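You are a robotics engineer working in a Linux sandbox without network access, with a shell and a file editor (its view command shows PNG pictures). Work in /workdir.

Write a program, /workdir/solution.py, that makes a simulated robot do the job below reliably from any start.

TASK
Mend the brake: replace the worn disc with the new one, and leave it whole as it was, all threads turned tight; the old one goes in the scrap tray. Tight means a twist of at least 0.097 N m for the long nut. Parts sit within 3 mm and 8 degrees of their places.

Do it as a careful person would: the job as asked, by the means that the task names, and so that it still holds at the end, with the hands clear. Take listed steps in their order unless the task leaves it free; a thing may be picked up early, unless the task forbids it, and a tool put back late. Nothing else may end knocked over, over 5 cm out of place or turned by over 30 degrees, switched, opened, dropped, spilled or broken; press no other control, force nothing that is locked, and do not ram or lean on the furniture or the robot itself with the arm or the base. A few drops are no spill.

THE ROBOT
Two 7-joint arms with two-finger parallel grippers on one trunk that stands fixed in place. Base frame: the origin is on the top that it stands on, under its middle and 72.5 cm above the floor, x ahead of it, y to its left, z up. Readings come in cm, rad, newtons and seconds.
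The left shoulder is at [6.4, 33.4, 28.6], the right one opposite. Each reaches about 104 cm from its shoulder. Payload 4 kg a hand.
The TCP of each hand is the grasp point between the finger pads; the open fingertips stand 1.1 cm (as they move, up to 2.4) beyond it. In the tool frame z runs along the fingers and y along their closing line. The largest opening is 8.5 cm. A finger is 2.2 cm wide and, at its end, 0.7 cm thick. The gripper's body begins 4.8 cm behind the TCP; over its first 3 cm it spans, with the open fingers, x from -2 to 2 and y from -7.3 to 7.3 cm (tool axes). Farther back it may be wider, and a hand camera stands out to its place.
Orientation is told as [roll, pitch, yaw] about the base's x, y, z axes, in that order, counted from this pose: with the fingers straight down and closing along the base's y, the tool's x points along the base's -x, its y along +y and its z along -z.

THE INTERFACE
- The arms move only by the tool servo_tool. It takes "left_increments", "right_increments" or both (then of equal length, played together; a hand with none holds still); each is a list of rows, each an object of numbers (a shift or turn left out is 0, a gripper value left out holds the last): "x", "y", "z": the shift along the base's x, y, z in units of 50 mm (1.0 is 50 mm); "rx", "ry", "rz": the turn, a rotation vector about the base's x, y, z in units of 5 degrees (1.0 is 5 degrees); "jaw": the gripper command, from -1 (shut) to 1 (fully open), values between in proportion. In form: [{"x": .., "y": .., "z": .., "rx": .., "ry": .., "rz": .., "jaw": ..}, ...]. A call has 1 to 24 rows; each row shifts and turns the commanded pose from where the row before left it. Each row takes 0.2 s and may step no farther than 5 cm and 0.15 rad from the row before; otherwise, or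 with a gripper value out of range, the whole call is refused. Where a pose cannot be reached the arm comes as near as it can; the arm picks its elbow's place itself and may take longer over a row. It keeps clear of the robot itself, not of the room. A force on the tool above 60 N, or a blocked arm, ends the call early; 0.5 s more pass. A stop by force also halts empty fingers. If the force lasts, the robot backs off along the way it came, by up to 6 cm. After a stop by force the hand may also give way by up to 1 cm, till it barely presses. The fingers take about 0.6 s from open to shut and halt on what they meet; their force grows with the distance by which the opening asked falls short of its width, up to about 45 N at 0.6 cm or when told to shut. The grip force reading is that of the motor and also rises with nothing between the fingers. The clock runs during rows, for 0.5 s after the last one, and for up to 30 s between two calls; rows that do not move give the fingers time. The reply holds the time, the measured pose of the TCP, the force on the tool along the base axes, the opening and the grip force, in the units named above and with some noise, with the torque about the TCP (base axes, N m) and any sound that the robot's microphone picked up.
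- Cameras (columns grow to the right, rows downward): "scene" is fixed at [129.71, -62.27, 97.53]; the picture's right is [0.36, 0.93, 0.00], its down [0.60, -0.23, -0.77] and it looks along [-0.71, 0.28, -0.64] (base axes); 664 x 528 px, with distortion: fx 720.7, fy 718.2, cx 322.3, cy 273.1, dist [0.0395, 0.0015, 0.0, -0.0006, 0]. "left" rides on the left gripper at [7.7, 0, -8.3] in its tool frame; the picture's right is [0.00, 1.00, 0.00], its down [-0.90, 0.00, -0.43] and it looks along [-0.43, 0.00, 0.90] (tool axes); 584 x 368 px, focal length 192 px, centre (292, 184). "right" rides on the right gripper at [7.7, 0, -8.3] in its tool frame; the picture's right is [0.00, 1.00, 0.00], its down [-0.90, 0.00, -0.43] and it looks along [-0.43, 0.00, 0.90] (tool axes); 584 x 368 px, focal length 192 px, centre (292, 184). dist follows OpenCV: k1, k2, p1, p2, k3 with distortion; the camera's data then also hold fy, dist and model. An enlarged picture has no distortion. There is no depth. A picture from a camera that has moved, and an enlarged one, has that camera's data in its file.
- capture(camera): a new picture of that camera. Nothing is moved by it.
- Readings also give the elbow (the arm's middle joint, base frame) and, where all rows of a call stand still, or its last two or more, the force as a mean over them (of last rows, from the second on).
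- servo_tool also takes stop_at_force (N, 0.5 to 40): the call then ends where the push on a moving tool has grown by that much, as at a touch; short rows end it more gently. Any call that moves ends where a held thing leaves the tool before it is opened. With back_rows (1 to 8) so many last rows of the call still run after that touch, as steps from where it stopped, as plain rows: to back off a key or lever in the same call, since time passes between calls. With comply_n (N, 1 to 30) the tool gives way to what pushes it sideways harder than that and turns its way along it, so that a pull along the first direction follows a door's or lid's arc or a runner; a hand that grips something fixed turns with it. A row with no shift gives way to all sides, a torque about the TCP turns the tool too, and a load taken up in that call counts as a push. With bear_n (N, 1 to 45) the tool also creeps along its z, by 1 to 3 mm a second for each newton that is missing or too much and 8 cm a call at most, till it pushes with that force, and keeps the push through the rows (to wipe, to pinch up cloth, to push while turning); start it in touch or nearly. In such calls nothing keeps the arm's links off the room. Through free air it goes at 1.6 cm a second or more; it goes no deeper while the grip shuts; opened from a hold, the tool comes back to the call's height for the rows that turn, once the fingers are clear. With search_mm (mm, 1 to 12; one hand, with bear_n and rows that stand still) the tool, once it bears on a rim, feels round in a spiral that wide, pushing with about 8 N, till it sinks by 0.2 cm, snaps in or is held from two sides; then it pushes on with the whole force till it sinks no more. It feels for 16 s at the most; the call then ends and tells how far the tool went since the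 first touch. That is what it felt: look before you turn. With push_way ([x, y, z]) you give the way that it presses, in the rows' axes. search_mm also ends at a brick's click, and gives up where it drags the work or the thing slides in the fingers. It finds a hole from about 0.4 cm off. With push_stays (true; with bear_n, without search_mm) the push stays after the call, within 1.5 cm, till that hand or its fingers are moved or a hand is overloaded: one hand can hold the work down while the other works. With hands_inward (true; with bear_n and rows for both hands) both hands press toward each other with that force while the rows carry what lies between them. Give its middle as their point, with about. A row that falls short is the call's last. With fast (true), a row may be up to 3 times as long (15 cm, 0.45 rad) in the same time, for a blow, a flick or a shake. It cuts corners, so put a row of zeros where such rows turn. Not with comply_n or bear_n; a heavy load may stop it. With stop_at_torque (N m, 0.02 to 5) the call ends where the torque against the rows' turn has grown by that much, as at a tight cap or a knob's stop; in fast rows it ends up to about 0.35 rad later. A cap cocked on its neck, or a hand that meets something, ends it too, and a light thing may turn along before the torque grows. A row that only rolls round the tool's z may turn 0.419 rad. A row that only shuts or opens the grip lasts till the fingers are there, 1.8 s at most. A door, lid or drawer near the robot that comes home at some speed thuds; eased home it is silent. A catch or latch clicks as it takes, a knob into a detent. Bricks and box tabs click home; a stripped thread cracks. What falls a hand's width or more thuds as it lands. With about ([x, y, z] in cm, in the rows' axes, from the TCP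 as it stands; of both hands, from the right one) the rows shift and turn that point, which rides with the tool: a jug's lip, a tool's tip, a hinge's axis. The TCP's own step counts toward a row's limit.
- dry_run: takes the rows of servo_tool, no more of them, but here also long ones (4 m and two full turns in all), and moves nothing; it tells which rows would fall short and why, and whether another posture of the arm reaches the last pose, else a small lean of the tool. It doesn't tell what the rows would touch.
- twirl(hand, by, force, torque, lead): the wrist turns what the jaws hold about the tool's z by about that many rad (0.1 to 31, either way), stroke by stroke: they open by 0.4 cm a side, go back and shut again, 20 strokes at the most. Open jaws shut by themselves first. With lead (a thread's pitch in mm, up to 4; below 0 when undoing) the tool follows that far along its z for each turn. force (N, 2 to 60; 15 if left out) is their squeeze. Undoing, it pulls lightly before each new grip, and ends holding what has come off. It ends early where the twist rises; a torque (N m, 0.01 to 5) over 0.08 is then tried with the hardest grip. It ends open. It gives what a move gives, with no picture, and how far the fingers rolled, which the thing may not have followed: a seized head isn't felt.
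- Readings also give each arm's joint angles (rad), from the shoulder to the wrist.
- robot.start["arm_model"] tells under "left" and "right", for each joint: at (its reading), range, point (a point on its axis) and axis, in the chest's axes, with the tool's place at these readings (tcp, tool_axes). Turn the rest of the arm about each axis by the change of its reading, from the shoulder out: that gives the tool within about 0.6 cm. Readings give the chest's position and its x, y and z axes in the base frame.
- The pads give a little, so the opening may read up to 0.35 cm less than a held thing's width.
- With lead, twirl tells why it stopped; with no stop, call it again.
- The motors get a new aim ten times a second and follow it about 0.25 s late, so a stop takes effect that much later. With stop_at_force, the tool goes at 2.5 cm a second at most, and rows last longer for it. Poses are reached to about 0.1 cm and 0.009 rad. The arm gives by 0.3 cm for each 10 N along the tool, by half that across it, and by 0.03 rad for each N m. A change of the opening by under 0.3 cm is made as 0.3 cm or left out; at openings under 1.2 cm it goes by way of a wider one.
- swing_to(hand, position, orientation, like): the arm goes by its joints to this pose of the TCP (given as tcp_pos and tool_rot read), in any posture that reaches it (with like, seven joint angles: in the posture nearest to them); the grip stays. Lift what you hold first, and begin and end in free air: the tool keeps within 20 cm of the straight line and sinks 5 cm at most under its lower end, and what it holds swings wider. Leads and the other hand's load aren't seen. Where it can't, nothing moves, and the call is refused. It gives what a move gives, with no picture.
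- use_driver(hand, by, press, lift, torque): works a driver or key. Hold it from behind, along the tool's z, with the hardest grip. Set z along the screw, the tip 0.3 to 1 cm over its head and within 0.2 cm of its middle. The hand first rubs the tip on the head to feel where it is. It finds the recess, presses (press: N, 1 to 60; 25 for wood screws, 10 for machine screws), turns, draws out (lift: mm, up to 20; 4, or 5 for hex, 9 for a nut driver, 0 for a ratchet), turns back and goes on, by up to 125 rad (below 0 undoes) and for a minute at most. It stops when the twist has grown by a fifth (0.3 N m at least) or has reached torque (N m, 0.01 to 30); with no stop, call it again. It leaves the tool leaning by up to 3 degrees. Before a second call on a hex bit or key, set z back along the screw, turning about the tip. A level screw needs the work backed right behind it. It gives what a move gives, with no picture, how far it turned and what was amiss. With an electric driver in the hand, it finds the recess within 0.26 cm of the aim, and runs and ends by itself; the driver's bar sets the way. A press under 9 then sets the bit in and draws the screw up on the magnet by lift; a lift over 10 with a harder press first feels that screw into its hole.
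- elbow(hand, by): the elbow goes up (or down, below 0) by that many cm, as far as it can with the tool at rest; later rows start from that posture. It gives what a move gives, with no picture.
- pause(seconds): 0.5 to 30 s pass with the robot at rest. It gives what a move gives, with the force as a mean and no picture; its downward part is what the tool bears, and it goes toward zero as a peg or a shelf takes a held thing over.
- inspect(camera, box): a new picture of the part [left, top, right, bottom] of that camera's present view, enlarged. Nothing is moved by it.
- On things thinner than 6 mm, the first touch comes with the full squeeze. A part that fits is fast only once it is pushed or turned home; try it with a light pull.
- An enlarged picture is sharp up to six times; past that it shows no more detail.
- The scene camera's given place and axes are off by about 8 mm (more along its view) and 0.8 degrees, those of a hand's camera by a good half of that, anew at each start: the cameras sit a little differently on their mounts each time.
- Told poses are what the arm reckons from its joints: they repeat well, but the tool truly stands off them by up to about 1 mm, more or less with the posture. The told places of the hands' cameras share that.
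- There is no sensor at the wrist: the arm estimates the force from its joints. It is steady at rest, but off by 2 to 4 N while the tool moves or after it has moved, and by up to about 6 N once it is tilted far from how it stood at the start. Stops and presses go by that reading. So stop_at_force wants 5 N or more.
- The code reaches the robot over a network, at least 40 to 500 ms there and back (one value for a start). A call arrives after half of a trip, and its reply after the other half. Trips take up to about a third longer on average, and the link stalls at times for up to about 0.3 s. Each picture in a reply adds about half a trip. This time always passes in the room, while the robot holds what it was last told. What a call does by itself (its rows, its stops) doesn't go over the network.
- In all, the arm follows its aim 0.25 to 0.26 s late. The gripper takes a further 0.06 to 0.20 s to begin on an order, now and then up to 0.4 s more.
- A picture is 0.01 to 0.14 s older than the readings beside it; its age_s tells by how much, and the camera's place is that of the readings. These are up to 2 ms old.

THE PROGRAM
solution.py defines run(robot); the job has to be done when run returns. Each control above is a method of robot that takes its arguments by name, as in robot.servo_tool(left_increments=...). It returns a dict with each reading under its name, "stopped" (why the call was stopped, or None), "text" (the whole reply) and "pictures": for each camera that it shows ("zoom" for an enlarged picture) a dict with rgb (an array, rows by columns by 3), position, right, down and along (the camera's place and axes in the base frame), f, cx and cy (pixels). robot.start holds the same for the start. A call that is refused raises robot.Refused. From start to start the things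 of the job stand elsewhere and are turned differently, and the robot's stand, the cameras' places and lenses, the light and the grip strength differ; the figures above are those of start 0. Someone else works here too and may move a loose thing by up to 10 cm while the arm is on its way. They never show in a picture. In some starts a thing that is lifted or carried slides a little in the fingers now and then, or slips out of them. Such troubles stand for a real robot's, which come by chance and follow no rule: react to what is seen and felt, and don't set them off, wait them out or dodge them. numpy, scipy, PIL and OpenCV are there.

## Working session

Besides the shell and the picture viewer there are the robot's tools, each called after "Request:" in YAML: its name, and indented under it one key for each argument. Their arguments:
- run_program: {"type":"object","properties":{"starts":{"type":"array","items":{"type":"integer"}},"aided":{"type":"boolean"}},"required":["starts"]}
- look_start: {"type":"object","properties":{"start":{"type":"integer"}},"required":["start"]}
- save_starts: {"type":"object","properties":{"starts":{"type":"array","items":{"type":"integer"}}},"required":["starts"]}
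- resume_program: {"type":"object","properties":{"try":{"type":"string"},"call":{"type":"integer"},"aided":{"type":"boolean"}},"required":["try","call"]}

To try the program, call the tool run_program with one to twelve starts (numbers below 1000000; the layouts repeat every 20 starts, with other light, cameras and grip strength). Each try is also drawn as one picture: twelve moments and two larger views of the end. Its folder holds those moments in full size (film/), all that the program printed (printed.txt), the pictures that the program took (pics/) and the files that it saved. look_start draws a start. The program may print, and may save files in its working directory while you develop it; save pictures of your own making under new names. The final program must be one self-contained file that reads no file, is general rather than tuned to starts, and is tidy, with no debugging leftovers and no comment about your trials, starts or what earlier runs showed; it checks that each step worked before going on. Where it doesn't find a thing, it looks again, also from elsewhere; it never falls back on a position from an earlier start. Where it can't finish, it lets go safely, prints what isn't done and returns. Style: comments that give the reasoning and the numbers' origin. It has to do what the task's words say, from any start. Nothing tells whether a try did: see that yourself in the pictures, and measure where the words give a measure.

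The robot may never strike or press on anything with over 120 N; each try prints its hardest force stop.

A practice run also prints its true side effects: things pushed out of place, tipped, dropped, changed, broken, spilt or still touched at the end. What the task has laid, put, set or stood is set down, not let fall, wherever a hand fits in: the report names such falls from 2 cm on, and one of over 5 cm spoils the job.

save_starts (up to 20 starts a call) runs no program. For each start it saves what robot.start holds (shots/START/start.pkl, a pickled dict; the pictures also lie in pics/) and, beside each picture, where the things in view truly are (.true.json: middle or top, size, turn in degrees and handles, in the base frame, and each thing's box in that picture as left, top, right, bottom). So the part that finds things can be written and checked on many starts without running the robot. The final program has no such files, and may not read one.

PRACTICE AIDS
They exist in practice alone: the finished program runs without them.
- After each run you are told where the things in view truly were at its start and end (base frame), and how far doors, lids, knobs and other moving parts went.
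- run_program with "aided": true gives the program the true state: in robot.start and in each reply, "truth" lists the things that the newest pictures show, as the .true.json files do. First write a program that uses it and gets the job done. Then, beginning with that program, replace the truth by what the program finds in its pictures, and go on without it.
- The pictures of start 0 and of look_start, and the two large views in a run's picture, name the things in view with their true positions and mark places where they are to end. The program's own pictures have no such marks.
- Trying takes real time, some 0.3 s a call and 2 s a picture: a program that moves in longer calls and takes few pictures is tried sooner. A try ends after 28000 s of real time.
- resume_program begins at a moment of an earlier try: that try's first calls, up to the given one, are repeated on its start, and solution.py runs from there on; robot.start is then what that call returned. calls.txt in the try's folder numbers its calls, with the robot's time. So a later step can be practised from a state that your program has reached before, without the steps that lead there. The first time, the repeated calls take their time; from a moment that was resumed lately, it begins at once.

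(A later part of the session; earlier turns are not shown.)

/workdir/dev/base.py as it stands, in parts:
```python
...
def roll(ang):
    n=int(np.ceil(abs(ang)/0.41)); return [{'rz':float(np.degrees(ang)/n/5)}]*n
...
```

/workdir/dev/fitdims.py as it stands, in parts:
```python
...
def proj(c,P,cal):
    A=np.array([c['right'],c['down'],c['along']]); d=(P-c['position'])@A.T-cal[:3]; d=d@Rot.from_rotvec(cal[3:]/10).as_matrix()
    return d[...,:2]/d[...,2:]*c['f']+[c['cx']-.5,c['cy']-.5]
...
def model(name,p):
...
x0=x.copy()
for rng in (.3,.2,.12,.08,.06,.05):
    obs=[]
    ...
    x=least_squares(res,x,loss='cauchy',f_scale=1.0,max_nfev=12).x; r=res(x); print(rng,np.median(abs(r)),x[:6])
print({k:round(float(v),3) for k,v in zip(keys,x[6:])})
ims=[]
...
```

View /workdir/pics/a.png

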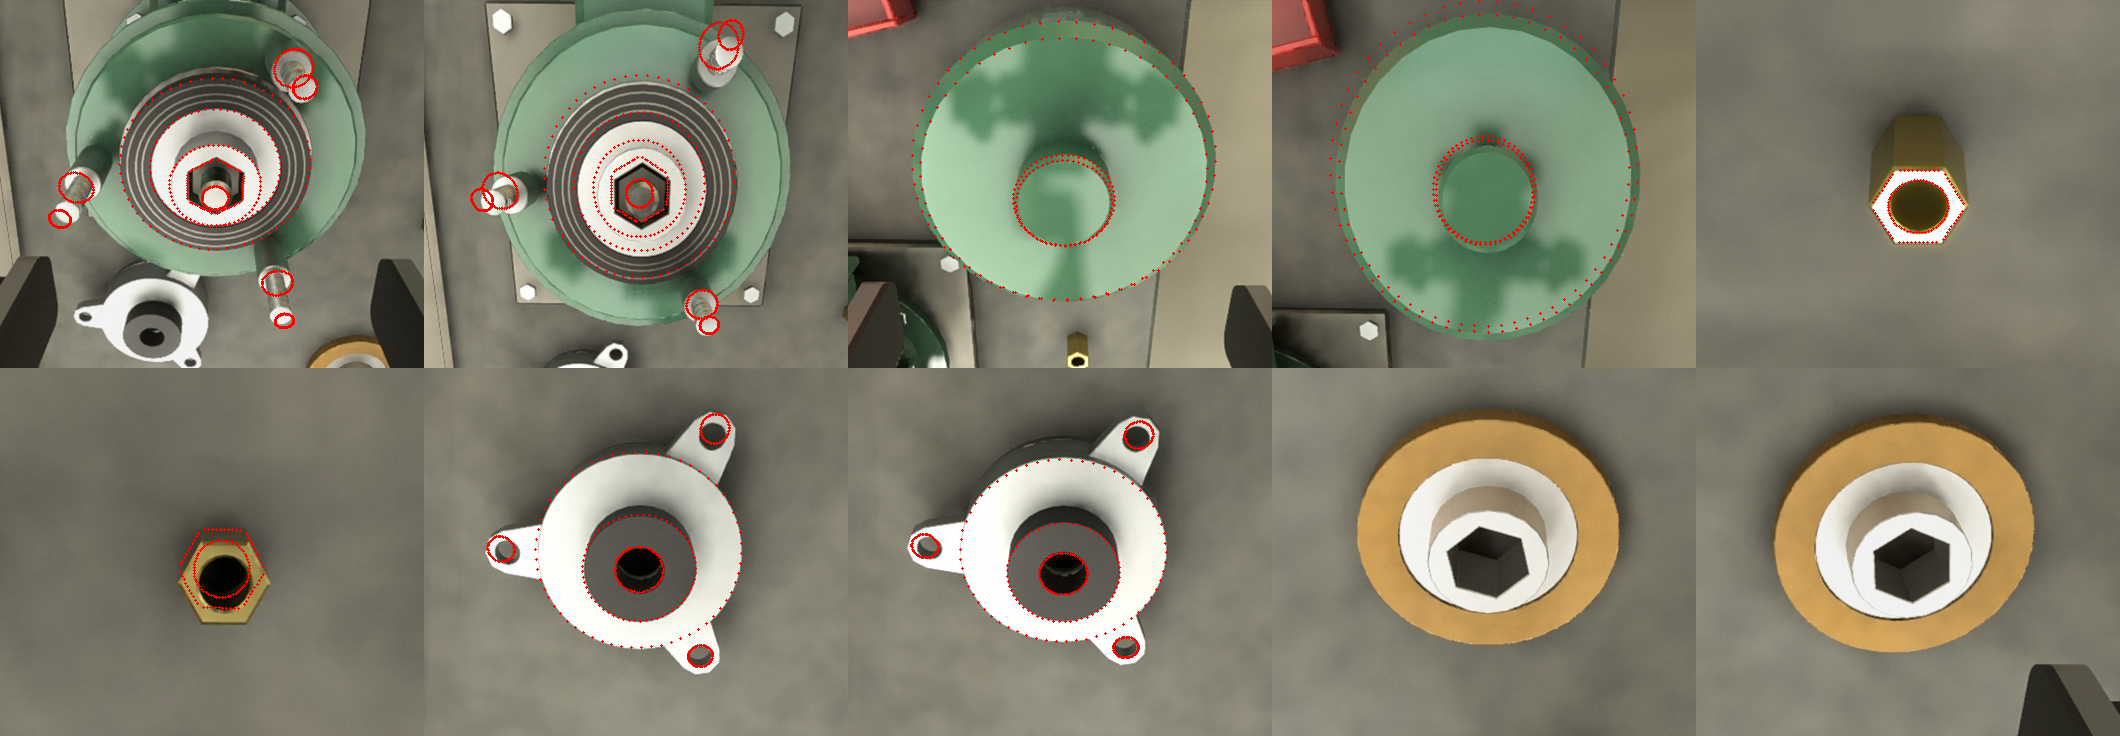

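```bash
cd /workdir; python3 - <<'E'
s=open('dev/fitdims.py').read()
a=s.index("for rng in (.3"); b=s.index("print({k")
new='''
def snap(c,L,cal,rng):
    im=gaussian_filter(c['rgb'].astype(float)**.5,(1,1,0)); gy,gx=np.gradient(im,axis=(0,1))
    uv=np.concatenate([proj(c,l,cal) for l in L]); tg=np.concatenate([np.where((np.arange(60)%10<9)[:,None],np.roll(proj(c,l,cal),-1,0)-proj(c,l,cal),proj(c,l,cal)-np.roll(proj(c,l,cal),1,0)) for l in L])
    n=tg[:,::-1]*[1,-1]; n/=np.linalg.norm(n,axis=1)[:,None]
    k=max(2.5,rng*c['f']/np.linalg.norm(L[0].mean(0)-c['position'])); s=np.linspace(-k,k,41)
    q=uv[:,None]+s[None,:,None]*n[:,None]
    g=np.sqrt(sum((map_coordinates(gx[...,i],[q[...,1],q[...,0]],order=1)*n[:,:1]+map_coordinates(gy[...,i],[q[...,1],q[...,0]],order=1)*n[:,1:])**2 for i in range(3)))
    j=(g*np.exp(-(s/k)**2)).argmax(1); ok=(g.max(1)>0.08)&(j>0)&(j<40)
    return q[np.arange(len(q)),j],n,ok,np.minimum(g[:,20],.4).mean()
def coarse(c,L):
    im=gaussian_filter(c['rgb'].astype(float)**.5,(2,2,0)); gy,gx=np.gradient(im,axis=(0,1))
    xx,yy,xy=(gx*gx).sum(2),(gy*gy).sum(2),(gx*gy).sum(2); A=(xx-yy)/(xx+yy+.003);B=2*xy/(xx+yy+.003)
    _,n,_,_=snap(c,L,np.zeros(6),.1); Pn=np.concatenate(L); best=(-1,)
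    for dz in (-.6,-.3,0,.3,.6):
        G=np.array([(i,j,dz) for i in np.arange(-1,1,.05) for j in np.arange(-1,1,.05)])
        uv=np.rint(proj(c,Pn[None]+G[:,None],np.zeros(6))).astype(int); u=np.clip(uv[...,0],0,583);v=np.clip(uv[...,1],0,367)
        sc=(A[v,u]*(n[:,0]**2-n[:,1]**2)+B[v,u]*2*n[:,0]*n[:,1]).mean(1); k=sc.argmax()
        if sc[k]>best[0]: best=(sc[k],G[k])
    return best[1]
for it,rng in enumerate((.1,.1,.08,.06,.05,.04)):
    obs=[]
    for name,_,c,_,_ in D:
        L=model(name,x[6:])
        if not L: continue
        if it==0:
            d=coarse(c,L); L=[l+d for l in L]
        obs.append((name,c)+snap(c,L,x[:6],rng)[:3])
    def res(x): return np.concatenate([((np.concatenate([proj(c,l,x[:6]) for l in model(name,x[6:])])-q)*n).sum(1)[ok] for name,c,q,n,ok in obs]+[(x-x0)*2])
    x=least_squares(res,x,loss='soft_l1' if it==0 else 'cauchy',f_scale=1.0,max_nfev=20).x; r=res(x); print(rng,np.median(abs(r)),x[:6])
'''
open('dev/fitdims.py','w').write(s[:a]+new+s[b:])
E
time python3 dev/fitdims.py
```

```text
0.1 0.5628479863225305 [-0.185 -0.04  -1.116 -0.017  0.027 -0.059]
0.1 0.30064610466283825 [-0.149 -0.029 -1.093 -0.005  0.015 -0.075]
0.08 0.25303522751514596 [-0.133 -0.02  -1.097 -0.001  0.009 -0.081]
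0.06 0.2400254347631804 [-0.126 -0.016 -1.099  0.001  0.007 -0.082]
0.05 0.24109390734167968 [-0.123 -0.014 -1.099  0.002  0.006 -0.082]
0.04 0.24346550076184845 [-0.122 -0.012 -1.099  0.003  0.005 -0.082]
{'wx': 45.03, 'wy': -18.041, 'wa': -0.002, 'lin_r': 3.792, 'lin_z': 0.74, 'in_r': 2.579, 'hub_r': 1.656, 'hex': 2.068, 'stud_r': 0.404, 'stud_z': 14.686, 'stud_R': 4.995, 'col_r': 0.682, 'col_z': 12.497, 'pin_r': 0.457, 'pin_z': 13.535, 'hx': 60.067, 'hy': -31.991, 'k_r': 1.697, 'k2_r': 1.896, 'k2_z': 8.404, 'r1': 5.739, 'z1': 6.82, 'r2': 6.252, 'z2': 6.23, 'nx': 41.192, 'ny': -33.017, 'na': -0.003, 'naf': 1.227, 'nb': 0.422, 'nz': 1.95, 'mx': 29.048, 'my': -13.971, 'ma': 0.0, 'bore': 0.844, 'b_r': 3.788, 'b_z': 2.418, 'h_r': 0.462, 'h_z': 1.952, 'boss': 1.974, 'boss_z': 3.87}
real	0m15.210s
user	0m19.855s
sys	0m0.379s
```

View /workdir/pics/a.png

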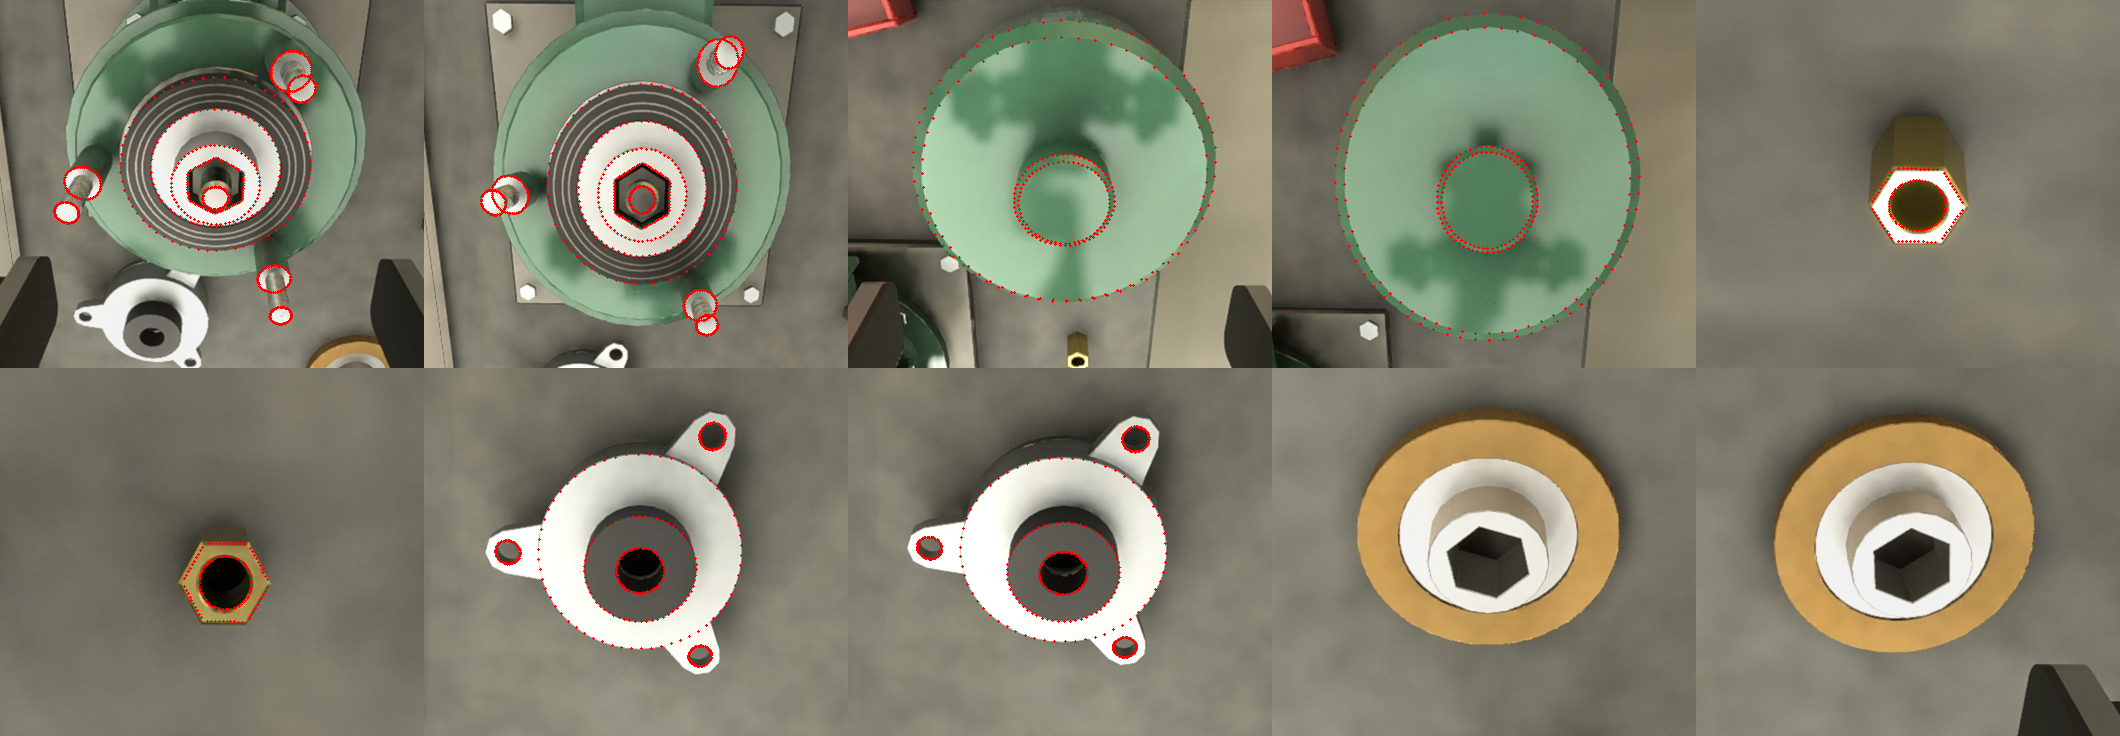

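```bash
cd /workdir && ls -la . src dev && cat src/a_head.py src/b_parts.py
```

```text
.:
total 52
drwxr-xr-x  8 agent agent 4096 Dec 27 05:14 .
drwxr-xr-x 22 root  root  4096 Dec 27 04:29 ..
drwxr-xr-x  2 agent agent 4096 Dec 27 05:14 dev
-rwxr-xr-x  1 agent agent   83 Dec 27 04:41 lastrun.sh
drwxr-xr-x  2 agent agent 4096 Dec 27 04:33 pics
drwxr-xr-x 12 agent agent 4096 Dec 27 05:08 runs
-rw-r--r--  1 agent agent  588 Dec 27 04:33 sheet.py
drwxr-xr-x 22 agent agent 4096 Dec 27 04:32 shots
-rw-r--r--  1 agent agent 4938 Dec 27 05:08 solution.py
drwxr-xr-x  2 agent agent 4096 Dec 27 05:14 src
drwxr-xr-x  3 agent agent 4096 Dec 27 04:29 start0
-rw-r--r--  1 agent agent  931 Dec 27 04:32 summ.py

dev:
total 60
drwxr-xr-x 2 agent agent 4096 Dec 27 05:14 .
drwxr-xr-x 8 agent agent 4096 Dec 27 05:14 ..
-rw-r--r-- 1 agent agent 3639 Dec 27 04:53 base.py
-rw-r--r-- 1 agent agent  941 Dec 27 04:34 e1.py
-rw-r--r-- 1 agent agent 1124 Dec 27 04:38 e2.py
-rw-r--r-- 1 agent agent  600 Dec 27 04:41 e3.py
-rw-r--r-- 1 agent agent  910 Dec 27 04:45 e4.py
-rw-r--r-- 1 agent agent 1675 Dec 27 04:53 e5.py
-rw-r--r-- 1 agent agent 1696 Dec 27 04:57 e6.py
-rw-r--r-- 1 agent agent 2125 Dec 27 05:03 e7.py
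-rw-r--r-- 1 agent agent 1299 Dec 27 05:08 e8.py
-rw-r--r-- 1 agent agent 4667 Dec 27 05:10 fitdims.py
-rw-r--r-- 1 agent agent 1377 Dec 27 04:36 kin.py
-rw-r--r-- 1 agent agent  778 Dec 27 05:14 t1.py

src:
total 44
drwxr-xr-x 2 agent agent  4096 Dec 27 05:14 .
drwxr-xr-x 8 agent agent  4096 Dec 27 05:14 ..
-rw-r--r-- 1 agent agent  2287 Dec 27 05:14 a_head.py
-rw-r--r-- 1 agent agent  3546 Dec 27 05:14 b_parts.py
-rw-r--r-- 1 agent agent 14508 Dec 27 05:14 c_vision.py
-rw-r--r-- 1 agent agent  9756 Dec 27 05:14 d_arm.py
"""Mend the motor brake: swap the worn disc for the new one and close the brake again.

The order follows the leaflet, first backwards and then forwards: hood, three long nuts,
magnet, disc. One arm does the work. Its hand camera is calibrated on the hood, and every
part is then found by fitting its known edges to enlarged pictures: before it is taken, in
the fingers, and once more after it is put in place.

Units are cm, rad, N and N m. A part's frame has its origin in the middle of its underside.
"""
import cv2
import numpy as np
from scipy import ndimage
from scipy.spatial.transform import Rotation

UP = np.array([0.0, 0.0, 1.0])
SIXTH = np.pi / 3


class Trouble(Exception):
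    """A step could not be done; the text says why."""


class Slipped(Trouble):
    """The held part has left the fingers."""


# ---------------------------------------------------------------- poses

def wrap(angle, period=2 * np.pi):
    return (angle + period / 2) % period - period / 2


def flat(vector):
    """Length of a vector's level part."""
    return float(np.hypot(vector[0], vector[1]))


def heading(angle):
    return np.array([np.cos(angle), np.sin(angle), 0.0])


def pose(position, yaw=0.0, pitch=0.0, roll=0.0):
    """A 4 x 4 pose. For a hand, the angles count from 'fingers down', as its readings do:
    the camera then lies toward -x of this frame, and the fingers close along its y."""
    matrix = np.eye(4)
    matrix[:3, :3] = Rotation.from_euler("xyz", [roll, pitch, yaw]).as_matrix()
    matrix[:3, 3] = position
    return matrix


def nudge(six):
    """The pose of a small shift and rotation vector."""
    matrix = np.eye(4)
    matrix[:3, :3] = Rotation.from_rotvec(six[3:]).as_matrix()
    matrix[:3, 3] = six[:3]
    return matrix


def shifted(matrix, by):
    return pose(by) @ matrix


def at_height(matrix, z):
    return shifted(matrix, UP * (z - matrix[2, 3]))


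def carried(matrix, points):
    return np.asarray(points, float) @ matrix[:3, :3].T + matrix[:3, 3]


def place_of(matrix):
    return matrix[:3, 3].copy()


def yaw_of(matrix):
    """Read from the y axis, which stays level when a hand pitches."""
    return float(np.arctan2(-matrix[0, 1], matrix[1, 1]))


def lean_of(matrix):
    return float(np.arccos(np.clip(matrix[2, 2], -1, 1)))


# ---------------------------------------------------------------- the parts
# Sizes were measured by fitting circles to calibrated pictures, to about 0.03 cm.

def circle(radius, z, count, x=0.0, y=0.0):
    """Edge points as rows of (place, tangent)."""
    turn = (np.arange(count) + 0.5) * 2 * np.pi / count
    cos, sin, zero = np.cos(turn), np.sin(turn), np.zeros(count)
    return np.c_[x + radius * cos, y + radius * sin, z + zero, -sin, cos, zero]


def polygon(corners, z, per_side):
    """Edge points on the sides of a level polygon, keeping off its corners."""
    corners = np.asarray(corners, float)
    rows = []
    for start, end in zip(corners, np.roll(corners, -1, axis=0)):
        way = (end - start) / np.linalg.norm(end - start)
        rows += [[*(start + share * (end - start)), z, *way, 0.0]
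                 for share in np.linspace(0.14, 0.86, per_side)]
    return np.array(rows)


def hexagon(across_flats, z, per_side):
    """With a corner on x and flats facing y, as the fingers hold it at the same yaw."""
    return polygon([heading(k * SIXTH)[:2] * across_flats / 3 ** 0.5 for k in range(6)],
                   z, per_side)


def rectangle(half_x, half_y, z, per_side):
    return polygon([(half_x, half_y), (-half_x, half_y), (-half_x, -half_y), (half_x, -half_y)],
                   z, per_side)


class Shape:
    """Edges to look for, the upright cylinders (x, y, radius, bottom, top) that may hide
    some of them, and the turn after which the shape repeats (0 if it is round)."""

    def __init__(self, edges, period=0.0, solids=()):
        edges = np.vstack(edges)
        self.points, self.tangents = edges[:, :3], edges[:, 3:]
        self.period, self.solids = period, solids
        self.radius = float(np.hypot(*self.points[:, :2].T).max())
        self.height = float(self.points[:, 2].max())


class Part:
    """A loose part. It is held by a boss of the given width, with the TCP grip_z above its
    underside: the fingertips, 2.3 to 2.4 cm beyond the TCP, then end just above the face
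    that the boss stands on. pose is where it was last seen or put."""

    def __init__(self, name, shape, width, grip_z, colour=None):
        self.name, self.shape, self.colour = name, shape, colour
        self.width, self.grip_z = width, grip_z
        self.pose = None


STUD_CIRCLE = 5.0
STUDS = [heading(np.pi / 2 + k * 2 * SIXTH) * STUD_CIRCLE for k in range(3)]

HOOD = Shape([circle(1.7, 8.6, 24), circle(1.9, 8.4, 24), circle(5.75, 6.8, 56),
              circle(6.25, 6.25, 56)],
             solids=[(0, 0, 1.8, 6.8, 8.5), (0, 0, 5.7, 6.3, 6.75)])
MAGNET = Shape([circle(2.0, 3.9, 32), circle(0.85, 3.9, 20), circle(3.8, 2.45, 48)]
               + [circle(0.47, 2.0, 14, *stud[:2]) for stud in STUDS],
               period=2 * SIXTH, solids=[(0, 0, 1.95, 2.45, 3.85), (0, 0, 3.75, 2.0, 2.4)])
DISC = Shape([circle(3.8, 0.78, 40), circle(2.6, 0.78, 36), circle(1.68, 2.1, 24),
              hexagon(2.06, 2.1, 8)], period=SIXTH, solids=[(0, 0, 1.65, 0.78, 2.05)])
NUT = Shape([circle(0.43, 2.0, 30), hexagon(1.24, 1.98, 7)], period=SIXTH)
TRAY = Shape([rectangle(8.0, 7.0, 3.5, 14), rectangle(7.6, 6.6, 3.5, 14)], period=np.pi)

# The motor's frame lies on the bench under its shaft, with x toward the terminal box.
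PLATE_HALF = 9.0
MOTOR = Shape([rectangle(PLATE_HALF, PLATE_HALF, 0.6, 16)], period=np.pi / 2,
              solids=[(0, 0, 6.6, 0.6, 16.5)])
HOOD_SEAT, DISC_SEAT, MAGNET_SEAT, NUT_SEAT = 9.7, 10.5, 11.35, 13.35   # undersides' heights
STUD_TOP = 14.8
TRAY_FLOOR = 0.4
```

```bash
cd /workdir && cat src/c_vision.py src/d_arm.py
```

```text
# ---------------------------------------------------------------- seeing

class View:
    """One picture. mount is the camera's error (shift and turn in its own axes). hand and
    opening tell where the fingers stood, so that edges behind them are left out."""

    def __init__(self, picture, mount=None, hand=None, opening=8.5):
        self.picture, self.rgb = picture, np.asarray(picture["rgb"])
        self.hand, self.opening = hand, opening
        self.told = np.eye(4)
        self.told[:3] = np.c_[picture["right"], picture["down"], picture["along"],
                              picture["position"]]
        self.remount(np.zeros(6) if mount is None else mount)
        self.slopes = {}

    def remount(self, mount):
        self.frame = self.told @ nudge(mount)
        self.eye = place_of(self.frame)

    def project(self, points):
        """Pixel indices (column, row) of points; far outside for those behind the camera."""
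        local = (np.asarray(points, float) - self.eye) @ self.frame[:3, :3]
        plane = np.where(local[..., 2:] > 0.5,
                         local[..., :2] / np.maximum(local[..., 2:], 0.5), 9.0)
        picture = self.picture
        if "dist" in picture:
            # The tangential terms shift a point by under half a pixel and are left out.
            square = np.minimum((plane ** 2).sum(-1, keepdims=True), 1.0)
            plane = plane * (1 + picture["dist"][0] * square + picture["dist"][1] * square ** 2)
        return (plane * [picture["f"], picture.get("fy", picture["f"])]
                + [picture["cx"] - 0.5, picture["cy"] - 0.5])

    def ground(self, column, row, z):
        """The point at height z that a pixel shows (distortion left out)."""
        picture = self.picture
        ray = self.frame[:3, :3] @ [(column + 0.5 - picture["cx"]) / picture["f"],
                                    (row + 0.5 - picture["cy"]) / picture["f"], 1.0]
        return self.eye + ray * (z - self.eye[2]) / min(ray[2], -1e-3)

    def scale(self, point):
        """Pixels per cm at a point."""
        return self.picture["f"] / max(0.5, (point - self.eye) @ self.frame[:3, 2])

    def framed(self, pixels, margin=2):
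        rows, columns = self.rgb.shape[:2]
        return ((pixels >= margin) & (pixels <= [columns - 1 - margin, rows - 1 - margin])).all(-1)

    def sample(self, image, pixels):
        rows, columns = image.shape[:2]
        return image[np.clip(np.rint(pixels[..., 1]), 0, rows - 1).astype(int),
                     np.clip(np.rint(pixels[..., 0]), 0, columns - 1).astype(int)]

    def slope(self, blur):
        """Colour gradients along columns and rows, and their noise level. The square root
        of the brightness evens out edges in shade and in glare."""
        if blur not in self.slopes:
            image = cv2.GaussianBlur(np.sqrt(self.rgb.astype(np.float32)), (0, 0), blur)
            down, across = np.gradient(image, axis=(0, 1))
            noise = np.percentile(np.sqrt((across ** 2 + down ** 2).sum(2))[::3, ::3], 35)
            self.slopes[blur] = across, down, max(float(noise), 0.02 / blur)
        return self.slopes[blur]

    def behind_fingers(self, points):
        """Whether the line of sight to each point passes a finger or the gripper's body."""
        if self.hand is None:
            return np.zeros(np.shape(points)[:-1], bool)
        into_hand = np.linalg.inv(self.hand)
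        local, eye = carried(into_hand, points), carried(into_hand, self.eye)
        hidden = np.zeros(local.shape[:-1], bool)
        tip = finger_reach(self.opening)
        # The fingers are 2.2 cm wide; test where the ray crosses their faces and middle.
        for x in (-1.2, 0.0, 1.2):
            share = (x - eye[0]) / np.maximum(local[..., 0] - eye[0], 1e-6)
            crossing = eye + share[..., None] * (local - eye)
            side, above_tip = abs(crossing[..., 1]) - self.opening / 2, crossing[..., 2] + tip
            finger = (above_tip > -0.1) & (side > -0.08) & (side < 1.2 + 0.6 * above_tip)
            body = (above_tip > 3.7) & (abs(crossing[..., 1]) < 7.5)
            hidden |= (share < 1) & (finger | body)
        return hidden

    def outline(self, shape, where):
        """A shape's edge points in the picture: pixels, normals, and which are in sight."""
        points = carried(where, shape.points)
        pixels = self.project(points)
        along = self.project(points + 0.01 * shape.tangents @ where[:3, :3].T) - pixels
        normals = along[:, ::-1] * [1, -1] / (np.linalg.norm(along, axis=1)[:, None] + 1e-9)
        in_sight = self.framed(pixels) & ~self.behind_fingers(points)
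        rays = carried(np.linalg.inv(where), self.eye) - shape.points
        for x, y, radius, bottom, top in shape.solids:
            for z in np.linspace(bottom, top, 6):
                share = (z - shape.points[:, 2]) / np.maximum(rays[:, 2], 1e-6)
                crossing = shape.points[:, :2] + share[:, None] * rays[:, :2] - [x, y]
                in_sight &= ~((share > 0) & (np.hypot(*crossing.T) < radius))
        return pixels, normals, in_sight

    def snap(self, shape, where, reach):
        """Look for each edge point's edge up to reach (cm) to either side of it.
        Gives the pixels found, the normals, which were found and which are in sight."""
        pixels, normals, in_sight = self.outline(shape, where)
        span = max(2.0, reach * self.scale(carried(where, UP * shape.height)))
        steps = np.linspace(-span, span, 41)
        probes = (pixels[:, None] + steps[:, None] * normals[:, None]).astype(np.float32)
        across, down, noise = self.slope(1.0)
        across, down = (cv2.remap(image, probes[..., 0], probes[..., 1], cv2.INTER_LINEAR)
                        for image in (across, down))
        strength = np.linalg.norm(across * normals[:, None, :1] + down * normals[:, None, 1:],
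                                  axis=2)
        whole = np.sqrt((across ** 2 + down ** 2).sum(2))
        # An edge counts if it is a peak, well above the grain, and runs the expected way.
        peak = np.zeros(strength.shape, bool)
        peak[:, 1:-1] = (strength[:, 1:-1] >= strength[:, :-2]) & (strength[:, 1:-1] > strength[:, 2:])
        peak &= (strength > 2.5 * noise) & (strength > 0.87 * whole)
        best = (peak * np.sqrt(strength) * np.exp(-(steps / span) ** 2)).argmax(1)
        index = np.arange(len(pixels))
        return probes[index, best], normals, peak[index, best] & in_sight, in_sight

    def tint(self, colour):
        """Mask of the red, green or yellow (brass, brake lining) pixels. Ratios are taken
        against the picture's greyer half, which cancels the camera's colour cast."""
        logs = np.log(cv2.GaussianBlur(self.rgb.astype(np.float32), (0, 0), 0.8) + 12)
        warm, cold = logs[..., 0] - logs[..., 1], logs[..., 2] - logs[..., 1]
        vivid = abs(warm) + abs(cold)
        grey = vivid <= np.median(vivid)
        warm, cold = warm - np.median(warm[grey]), cold - np.median(cold[grey])
        if colour == "red":
            return (warm > 0.35) & (cold > -0.4 * warm)
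        if colour == "green":
            return (warm < -0.13) & (cold < -0.02)
        return (cold < -0.25) & (warm > -0.08) & (warm < -1.1 * cold)


def search(view, shape, guess, span, turn=0.0, count=1, axes=None):
    """The likeliest poses of a shape within span (cm) and turn (rad) of a guess, best first.
    Poses are scored by how well the picture's edges run along the shape's. The shifts lie
    in the level plane, or along the two given axes."""
    axes = np.eye(3)[:2] if axes is None else axes
    scale = view.scale(carried(guess, UP * shape.height))
    step = max(span / 45, 1.5 / scale, 0.02)
    across, down, noise = view.slope(round(max(0.8, 0.6 * step * scale), 1))
    xx, yy, xy = (across ** 2).sum(2), (down ** 2).sum(2), (across * down).sum(2)
    field = np.dstack([xx - yy, 2 * xy]) / (xx + yy + (4 * noise) ** 2)[..., None]
    field[[0, -1]], field[:, [0, -1]] = 0, 0
    line = np.arange(-round(span / step), round(span / step) + 1) * step
    shifts = line[:, None, None] * axes[0] + line[None, :, None] * axes[1]
    turn = min(turn, shape.period / 2)
    turns = np.linspace(-turn, turn, 1 + 2 * int(np.ceil(turn / max(step / shape.radius, 0.04))))
    scores = []
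    for angle in turns:
        where = guess @ pose((0, 0, 0), angle)
        _, normals, in_sight = view.outline(shape, where)
        if in_sight.sum() < 0.4 * len(in_sight) or span > shape.radius:
            in_sight[:] = True
        doubled = np.c_[normals[:, 0] ** 2 - normals[:, 1] ** 2, 2 * normals.prod(1)][in_sight]
        pixels = view.project(carried(where, shape.points[in_sight]) + shifts[:, :, None])
        scores.append((view.sample(field, pixels) * doubled).sum(-1).mean(-1))
    best_turn, score = np.argmax(scores, axis=0), np.max(scores, axis=0)
    apart = 1 + 2 * max(1, int(0.3 * shape.radius / step))
    peaks = np.argwhere(score == ndimage.maximum_filter(score, apart))
    peaks = sorted(map(tuple, peaks), key=lambda cell: -score[cell])[:count]
    return [shifted(guess @ pose((0, 0, 0), turns[best_turn[cell]]), shifts[cell])
            for cell in peaks]


def solve(misses, start, sigma):
    """Robust Gauss-Newton on misses (pixels). sigma is each unknown's prior spread around
    zero; an unknown with a spread of 0 stays as it is."""
    values, free = np.array(start, float), np.flatnonzero(sigma)
    sigma = np.asarray(sigma, float)[free]
    for width in (4.0, 2.0, 1.0, 1.0):
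        miss = misses(values)
        slopes = np.array([(misses(values + 1e-4 * np.eye(len(values))[k]) - miss) / 1e-4
                           for k in free])
        weighted = slopes / (1 + (miss / width) ** 2)
        values[free] -= np.linalg.solve(weighted @ slopes.T + np.diag(sigma ** -2.0),
                                        weighted @ miss + values[free] / sigma ** 2)
    return values


def edge_misses(view, shape, where, match):
    pixels, normals, found, _ = match
    return ((view.project(carried(where, shape.points)) - pixels) * normals).sum(1)[found]


def agreement(view, shape, where):
    """The share of a shape's visible edges that the picture shows within 0.04 cm or 1 px."""
    match = view.snap(shape, where, 0.08)
    near = max(1.0, 0.04 * view.scale(carried(where, UP * shape.height)))
    hits = (abs(edge_misses(view, shape, where, match)) < near).sum()
    return hits / max(match[3].sum(), 0.4 * len(shape.points))


LEVEL = (1, 1, 0, 0, 0, 0.3)            # a part at a known height: it shifts and turns
UPRIGHT = (1, 1, 1, 0, 0, 0.3)          # its height is unknown too
ANYHOW = (1, 1, 1, 0.2, 0.2, 0.3)       # it may also lean


def fit(views, shape, guess, sigma, reach=0.15):
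    """Refine a pose on the edges in one or more views; gives it and its agreement."""
    sigma = np.array(sigma, float) * [1, 1, 1, 1, 1, shape.period > 0]
    top = pose(UP * shape.height)           # turn about the top, where most edges are
    anchor, back = guess @ top, np.linalg.inv(top)
    six = np.zeros(6)
    for share in (1.0, 0.7, 0.5, 0.35):
        matches = [view.snap(shape, anchor @ nudge(six) @ back, max(0.04, reach * share))
                   for view in views]
        six = solve(lambda values: np.concatenate(
            [edge_misses(view, shape, anchor @ nudge(values) @ back, match)
             for view, match in zip(views, matches)]), six, sigma)
    where = anchor @ nudge(six) @ back
    return where, float(np.mean([agreement(view, shape, where) for view in views]))


def locate(view, shape, guess, span, turn=np.pi, sigma=LEVEL, count=3):
    """Search and refine; gives the best pose and its agreement."""
    reach = max(0.1, span / 20)
    return max((fit([view], shape, start, sigma, reach)
                for start in search(view, shape, guess, span, turn, count)),
               key=lambda result: result[1])


def hood_candidates(views):
    """Places where a green cylinder of the motor's size would explain the pictures, best
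    first. Pictures of the motor on the leaflet and green lockers fit one view at most."""
    xs, ys = np.meshgrid(np.arange(0.0, 95), np.arange(-70.0, 71), indexing="ij")
    feet = np.dstack([xs, ys, 0 * xs])
    body = np.array([heading(k * SIXTH) * 5.0 + UP * z for k in range(6) for z in (11, 15.5)])
    total = np.zeros(xs.shape)
    for view in views:
        green = cv2.blur(view.tint("green").astype(np.float32), (3, 3))

        def share(points):
            pixels = view.project(points)
            return (view.sample(green, pixels) * view.framed(pixels)).mean(-1)

        away = (feet - view.eye) * [1, 1, 0]
        away /= np.linalg.norm(away, axis=2, keepdims=True) + 1e-6
        aside = np.cross(away, UP)
        around = [share(np.stack([feet + way * r + UP * 16.5 for r in (8.5, 10)], axis=2))
                  for way in (aside, -aside, away)]
        total += np.maximum(share(feet[:, :, None] + body) - 0.5 * np.sum(around, axis=0), 0)
    total = ndimage.gaussian_filter(total, 1.0)
    peaks = np.argwhere((total == ndimage.maximum_filter(total, 13)) & (total > 0.25))
    return [feet[cell] for cell in sorted(map(tuple, peaks), key=lambda cell: -total[cell])]


def calibrate(views, sightings):
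    """The camera's mounting error and the hood's true place, from the hood as each view
    alone shows it. Turning the wrist between the views tells the two apart."""
    matches = [view.snap(HOOD, where, 0.06) for view, where in zip(views, sightings)]
    middle = np.mean([place_of(where) for where in sightings], axis=0) * [1, 1, 0]

    def hood(values):
        return pose(middle + [*values[6:], HOOD_SEAT])

    def misses(values):
        for view in views:
            view.remount(values[:6])
        return np.concatenate([edge_misses(view, HOOD, hood(values), match)
                               for view, match in zip(views, matches)])

    # Spreads from the robot's data: some 0.5 cm (more along the view) and 0.5 degrees.
    # They are scaled down fivefold since neighbouring edge points do not err independently.
    sigma = np.array([0.5, 0.5, 1.0, 0.009, 0.009, 0.009, 5, 5]) / 5
    values = np.zeros(8)
    for reach in (0.12, 0.07, 0.05):
        values = solve(misses, solve(lambda v: misses(v) / 5, values, sigma * 5), sigma)
        misses(values)
        matches = [view.snap(HOOD, hood(values), reach) for view in views]
    return values[:6], hood(values), min(agreement(view, HOOD, hood(values)) for view in views)


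# ---------------------------------------------------------------- the arms

UPPER_ARM, FOREARM, WRIST_TO_TCP = 42.08, 31.44, 30.95      # from the robot's arm_model
MAX_OPENING = 8.5
# The hand camera in the hand's frame (see pose): columns are right, down, along, place.
CAMERA = np.array([[0, 0.902, 0.431, -7.7], [1, 0, 0, 0], [0, 0.431, -0.902, 8.3], [0, 0, 0, 1]])
TOUCH = 6.0             # N; the force reading drifts by up to 4 N in motion


def finger_reach(opening):
    """How far the fingertips stand beyond the TCP: 1.1 cm when open, 2.4 cm when shut."""
    return float(np.interp(opening, [0, 2, 3.8, 5.7, 8.5], [2.4, 2.4, 2.3, 2.0, 1.1]))


def jaw_row(opening):
    return {"jaw": float(np.clip(2 * opening / MAX_OPENING - 1, -1, 1))}


def step_row(start, end):
    """The servo row from one pose to the next, in its units of 5 cm and 5 degrees."""
    turn = Rotation.from_matrix(end[:3, :3] @ start[:3, :3].T).as_rotvec(degrees=True)
    values = np.r_[end[:3, 3] - start[:3, 3], turn] / 5
    return dict(zip(("x", "y", "z", "rx", "ry", "rz"), map(float, values)))


class Arm:
    """One arm. aim is the pose it was last told, from which the next rows count."""

    def __init__(self, robot, side):
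        self.robot, self.side = robot, side
        model = robot.start["arm_model"][side]
        # The shoulder lies on the first joint's axis, at the second joint's height.
        self.shoulder = (np.array([*model["point"][0][:2], model["point"][1][2]])
                         + robot.start["chest position"])
        self.first_joint_sign = np.sign(model["axis"][0][2])
        self.mount = np.zeros(6)
        self.calibrated = False
        self.holding = None
        self.grasp = None               # the held part's pose in the hand's frame
        self.picture_size = robot.start["pictures"][side]["rgb"].shape[1::-1]
        self.focal = robot.start["pictures"][side]["f"]
        self.reply = robot.start
        self.aim = self.pose

    def read(self, name):
        return self.reply[f"{self.side}_{name}"]

    @property
    def pose(self):
        return pose(self.read("tcp_pos"), *self.read("tool_rot")[::-1])

    @property
    def z(self):
        return self.read("tcp_pos")[2]

    # Postures

    def bearing(self, point):
        return float(np.arctan2(point[1] - self.shoulder[1], point[0] - self.shoulder[0]))

    def easy_yaw(self, point):
        """The hand's yaw over a point at which the last joint is in the middle of its range."""
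        return self.bearing(point) + np.pi

    def posture(self, hand):
        """Joint angles, elbow and wrist for a hand pose with the elbow straight up; None if
        the pose is out of reach or leaves a joint under about 0.15 rad of room."""
        wrist = carried(hand, UP * WRIST_TO_TCP)
        out = wrist - self.shoulder
        bend = (out @ out - UPPER_ARM ** 2 - FOREARM ** 2) / (2 * UPPER_ARM * FOREARM)
        if not np.cos(2.38) < bend < np.cos(0.45):
            return None
        bend, swing = np.arccos(bend), self.bearing(wrist)
        lift = (np.arctan2(flat(out), out[2])
                - np.arctan2(FOREARM * np.sin(bend), UPPER_ARM + FOREARM * np.cos(bend)))
        forearm = Rotation.from_euler("ZY", [swing, lift + bend]).as_matrix()
        # With all joints at 0 the hand points straight up, its frame rolled by half a turn.
        rest = forearm.T @ hand[:3, :3] @ np.diag([1, -1, -1])
        twist, nod = np.arctan2(rest[1, 2], rest[0, 2]), np.arccos(np.clip(rest[2, 2], -1, 1))
        spin = np.arctan2(rest[2, 1], -rest[2, 0])
        if abs(swing) > 2.2 or abs(twist) > 1.6 or not 0.12 < nod < 1.9 or abs(spin) > 2.6:
            return None
        joints = [swing * self.first_joint_sign, lift, 0.0, bend, -twist, nod, -spin]
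        elbow = self.shoulder + UPPER_ARM * (heading(swing) * np.sin(lift) + UP * np.cos(lift))
        return np.array(joints), elbow, wrist

    # Moving

    def call(self, control, **arguments):
        self.reply = getattr(self.robot, control)(**arguments)
        if self.holding and self.read("opening") < 0.6 * self.holding.width:
            part, self.holding = self.holding, None
            part.pose = self.pose @ self.grasp
            self.aim = self.pose
            raise Slipped(f"the {part.name} slipped out of the fingers")
        return self.reply

    def play(self, rows, **options):
        """Run rows, 24 to a call. Gives why they ended early, or None."""
        for first in range(0, len(rows), 24):
            reply = self.call("servo_tool", **{f"{self.side}_increments": rows[first:first + 24]},
                              **options)
            if reply["stopped"] or "out of reach" in reply["text"]:
                self.aim = self.pose
                return reply["stopped"] or "out of reach"
        return None

    def path(self, goal, step):
        """Poses on the way to a goal. Distance and bearing from the shoulder change evenly,
        and so does the last joint's angle: the way then never crosses the unreachable zone
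        at the shoulder or that joint's end stop. It starts and ends gently."""
        def coordinates(hand):
            place = place_of(hand)
            roll, pitch, yaw = Rotation.from_matrix(hand[:3, :3]).as_euler("xyz")
            return np.array([flat(place - self.shoulder), self.bearing(place), place[2],
                             wrap(yaw - self.easy_yaw(place)), pitch, roll])

        def hand_at(values):
            place = self.shoulder * [1, 1, 0] + heading(values[1]) * values[0] + UP * values[2]
            return pose(place, values[3] + values[1] + np.pi, values[4], values[5])

        start, end = coordinates(self.aim), coordinates(goal)
        change = abs(end - start)
        length = np.linalg.norm([change[0], change[1] * max(start[0], end[0]), change[2]])
        turn = np.linalg.norm([change[1] + change[3], change[4], change[5]])
        count = int(np.ceil(max(length / step, turn / 0.14, 0.1)))      # 0.15 rad a row at most
        speeds = np.r_[0.4, np.ones(count), 0.4] if count > 2 else np.ones(count)
        return [hand_at(start + share * (end - start))
                for share in np.cumsum(speeds) / speeds.sum()]

    def follow(self, goal, step=3.5, opening=None, **options):
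        poses = [self.aim] + self.path(goal, step)
        rows = [step_row(start, end) for start, end in zip(poses, poses[1:])]
        if opening is not None:
            rows[0].update(jaw_row(opening))
        self.aim = goal
        return self.play(rows, **options)

    def miss(self, goal):
        """How far the hand is from a pose, as distance and angle."""
        rest = np.linalg.inv(goal) @ self.pose
        return np.linalg.norm(rest[:3, 3]), Rotation.from_matrix(rest[:3, :3]).magnitude()

    def go(self, goal, step=3.5, opening=None, exact=False):
        """Move through free air, and check that the hand got there."""
        for attempt in range(3):
            why = self.follow(goal, step, opening)
            distance, angle = self.miss(goal)
            # Poses are reached to 0.1 cm and 0.009 rad; more is an offset left in the aim.
            if distance < (0.09 if exact else 0.2) and angle < (0.009 if exact else 0.02):
                return
            self.aim = self.pose
        if distance > 0.3 or angle > 0.03:
            raise Trouble(f"the {self.side} hand stopped {distance:.1f} cm short: {why}")

    def rise(self, z, step=3.0):
        if self.aim[2, 3] < z:
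            self.go(at_height(self.aim, z), step)

    def swing(self, goal):
        """Go to a pose high in free air by the joints, ending with the elbow straight up.
        Servo rows keep whatever posture the arm has, which may run into a joint's stop."""
        posture = self.posture(goal)
        if posture is None:
            return False
        try:
            self.call("swing_to", hand=self.side, position=place_of(goal).tolist(),
                      orientation=Rotation.from_matrix(goal[:3, :3]).as_euler("xyz").tolist(),
                      like=posture[0].tolist())
        except self.robot.Refused:
            return False
        self.aim = self.pose
        return self.miss(goal)[0] < 1.0

    def jaw(self, opening):
        self.play([jaw_row(opening)])
        return self.read("opening")

    def lower(self, goal, force=TOUCH, step=0.25):
        """Go on toward a goal until something is touched; tells whether it was. A stop
        counts only if a second try gets no farther, since the force reading drifts."""
        for attempt in range(5):
            before = place_of(self.pose)
            if not self.follow(goal, step, stop_at_force=force):
                return False
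            if attempt and np.linalg.norm(place_of(self.pose) - before) < 0.12:
                break
        return True

    # Looking

    def look(self, point=None, half=None):
        """The hand camera's whole view, or the part that shows half (cm) around a point."""
        if point is None:
            picture = self.call("capture", camera=self.side)["pictures"][self.side]
        else:
            local = carried(np.linalg.inv(self.pose @ CAMERA @ nudge(self.mount)), point)
            size, depth = np.array(self.picture_size), max(local[2], 1.0)
            # Enlarging by more than six times adds no detail.
            halves = size / 2 * np.clip(2 * self.focal * half / depth / size[1], 1 / 6, 1)
            middle = np.clip(size / 2 + self.focal * local[:2] / depth, halves, size - halves)
            box = np.rint(np.r_[middle - halves, middle + halves]).astype(int).tolist()
            picture = self.robot.inspect(camera=self.side, box=box)["pictures"]["zoom"]
        return View(picture, self.mount, self.pose, self.read("opening"))
```

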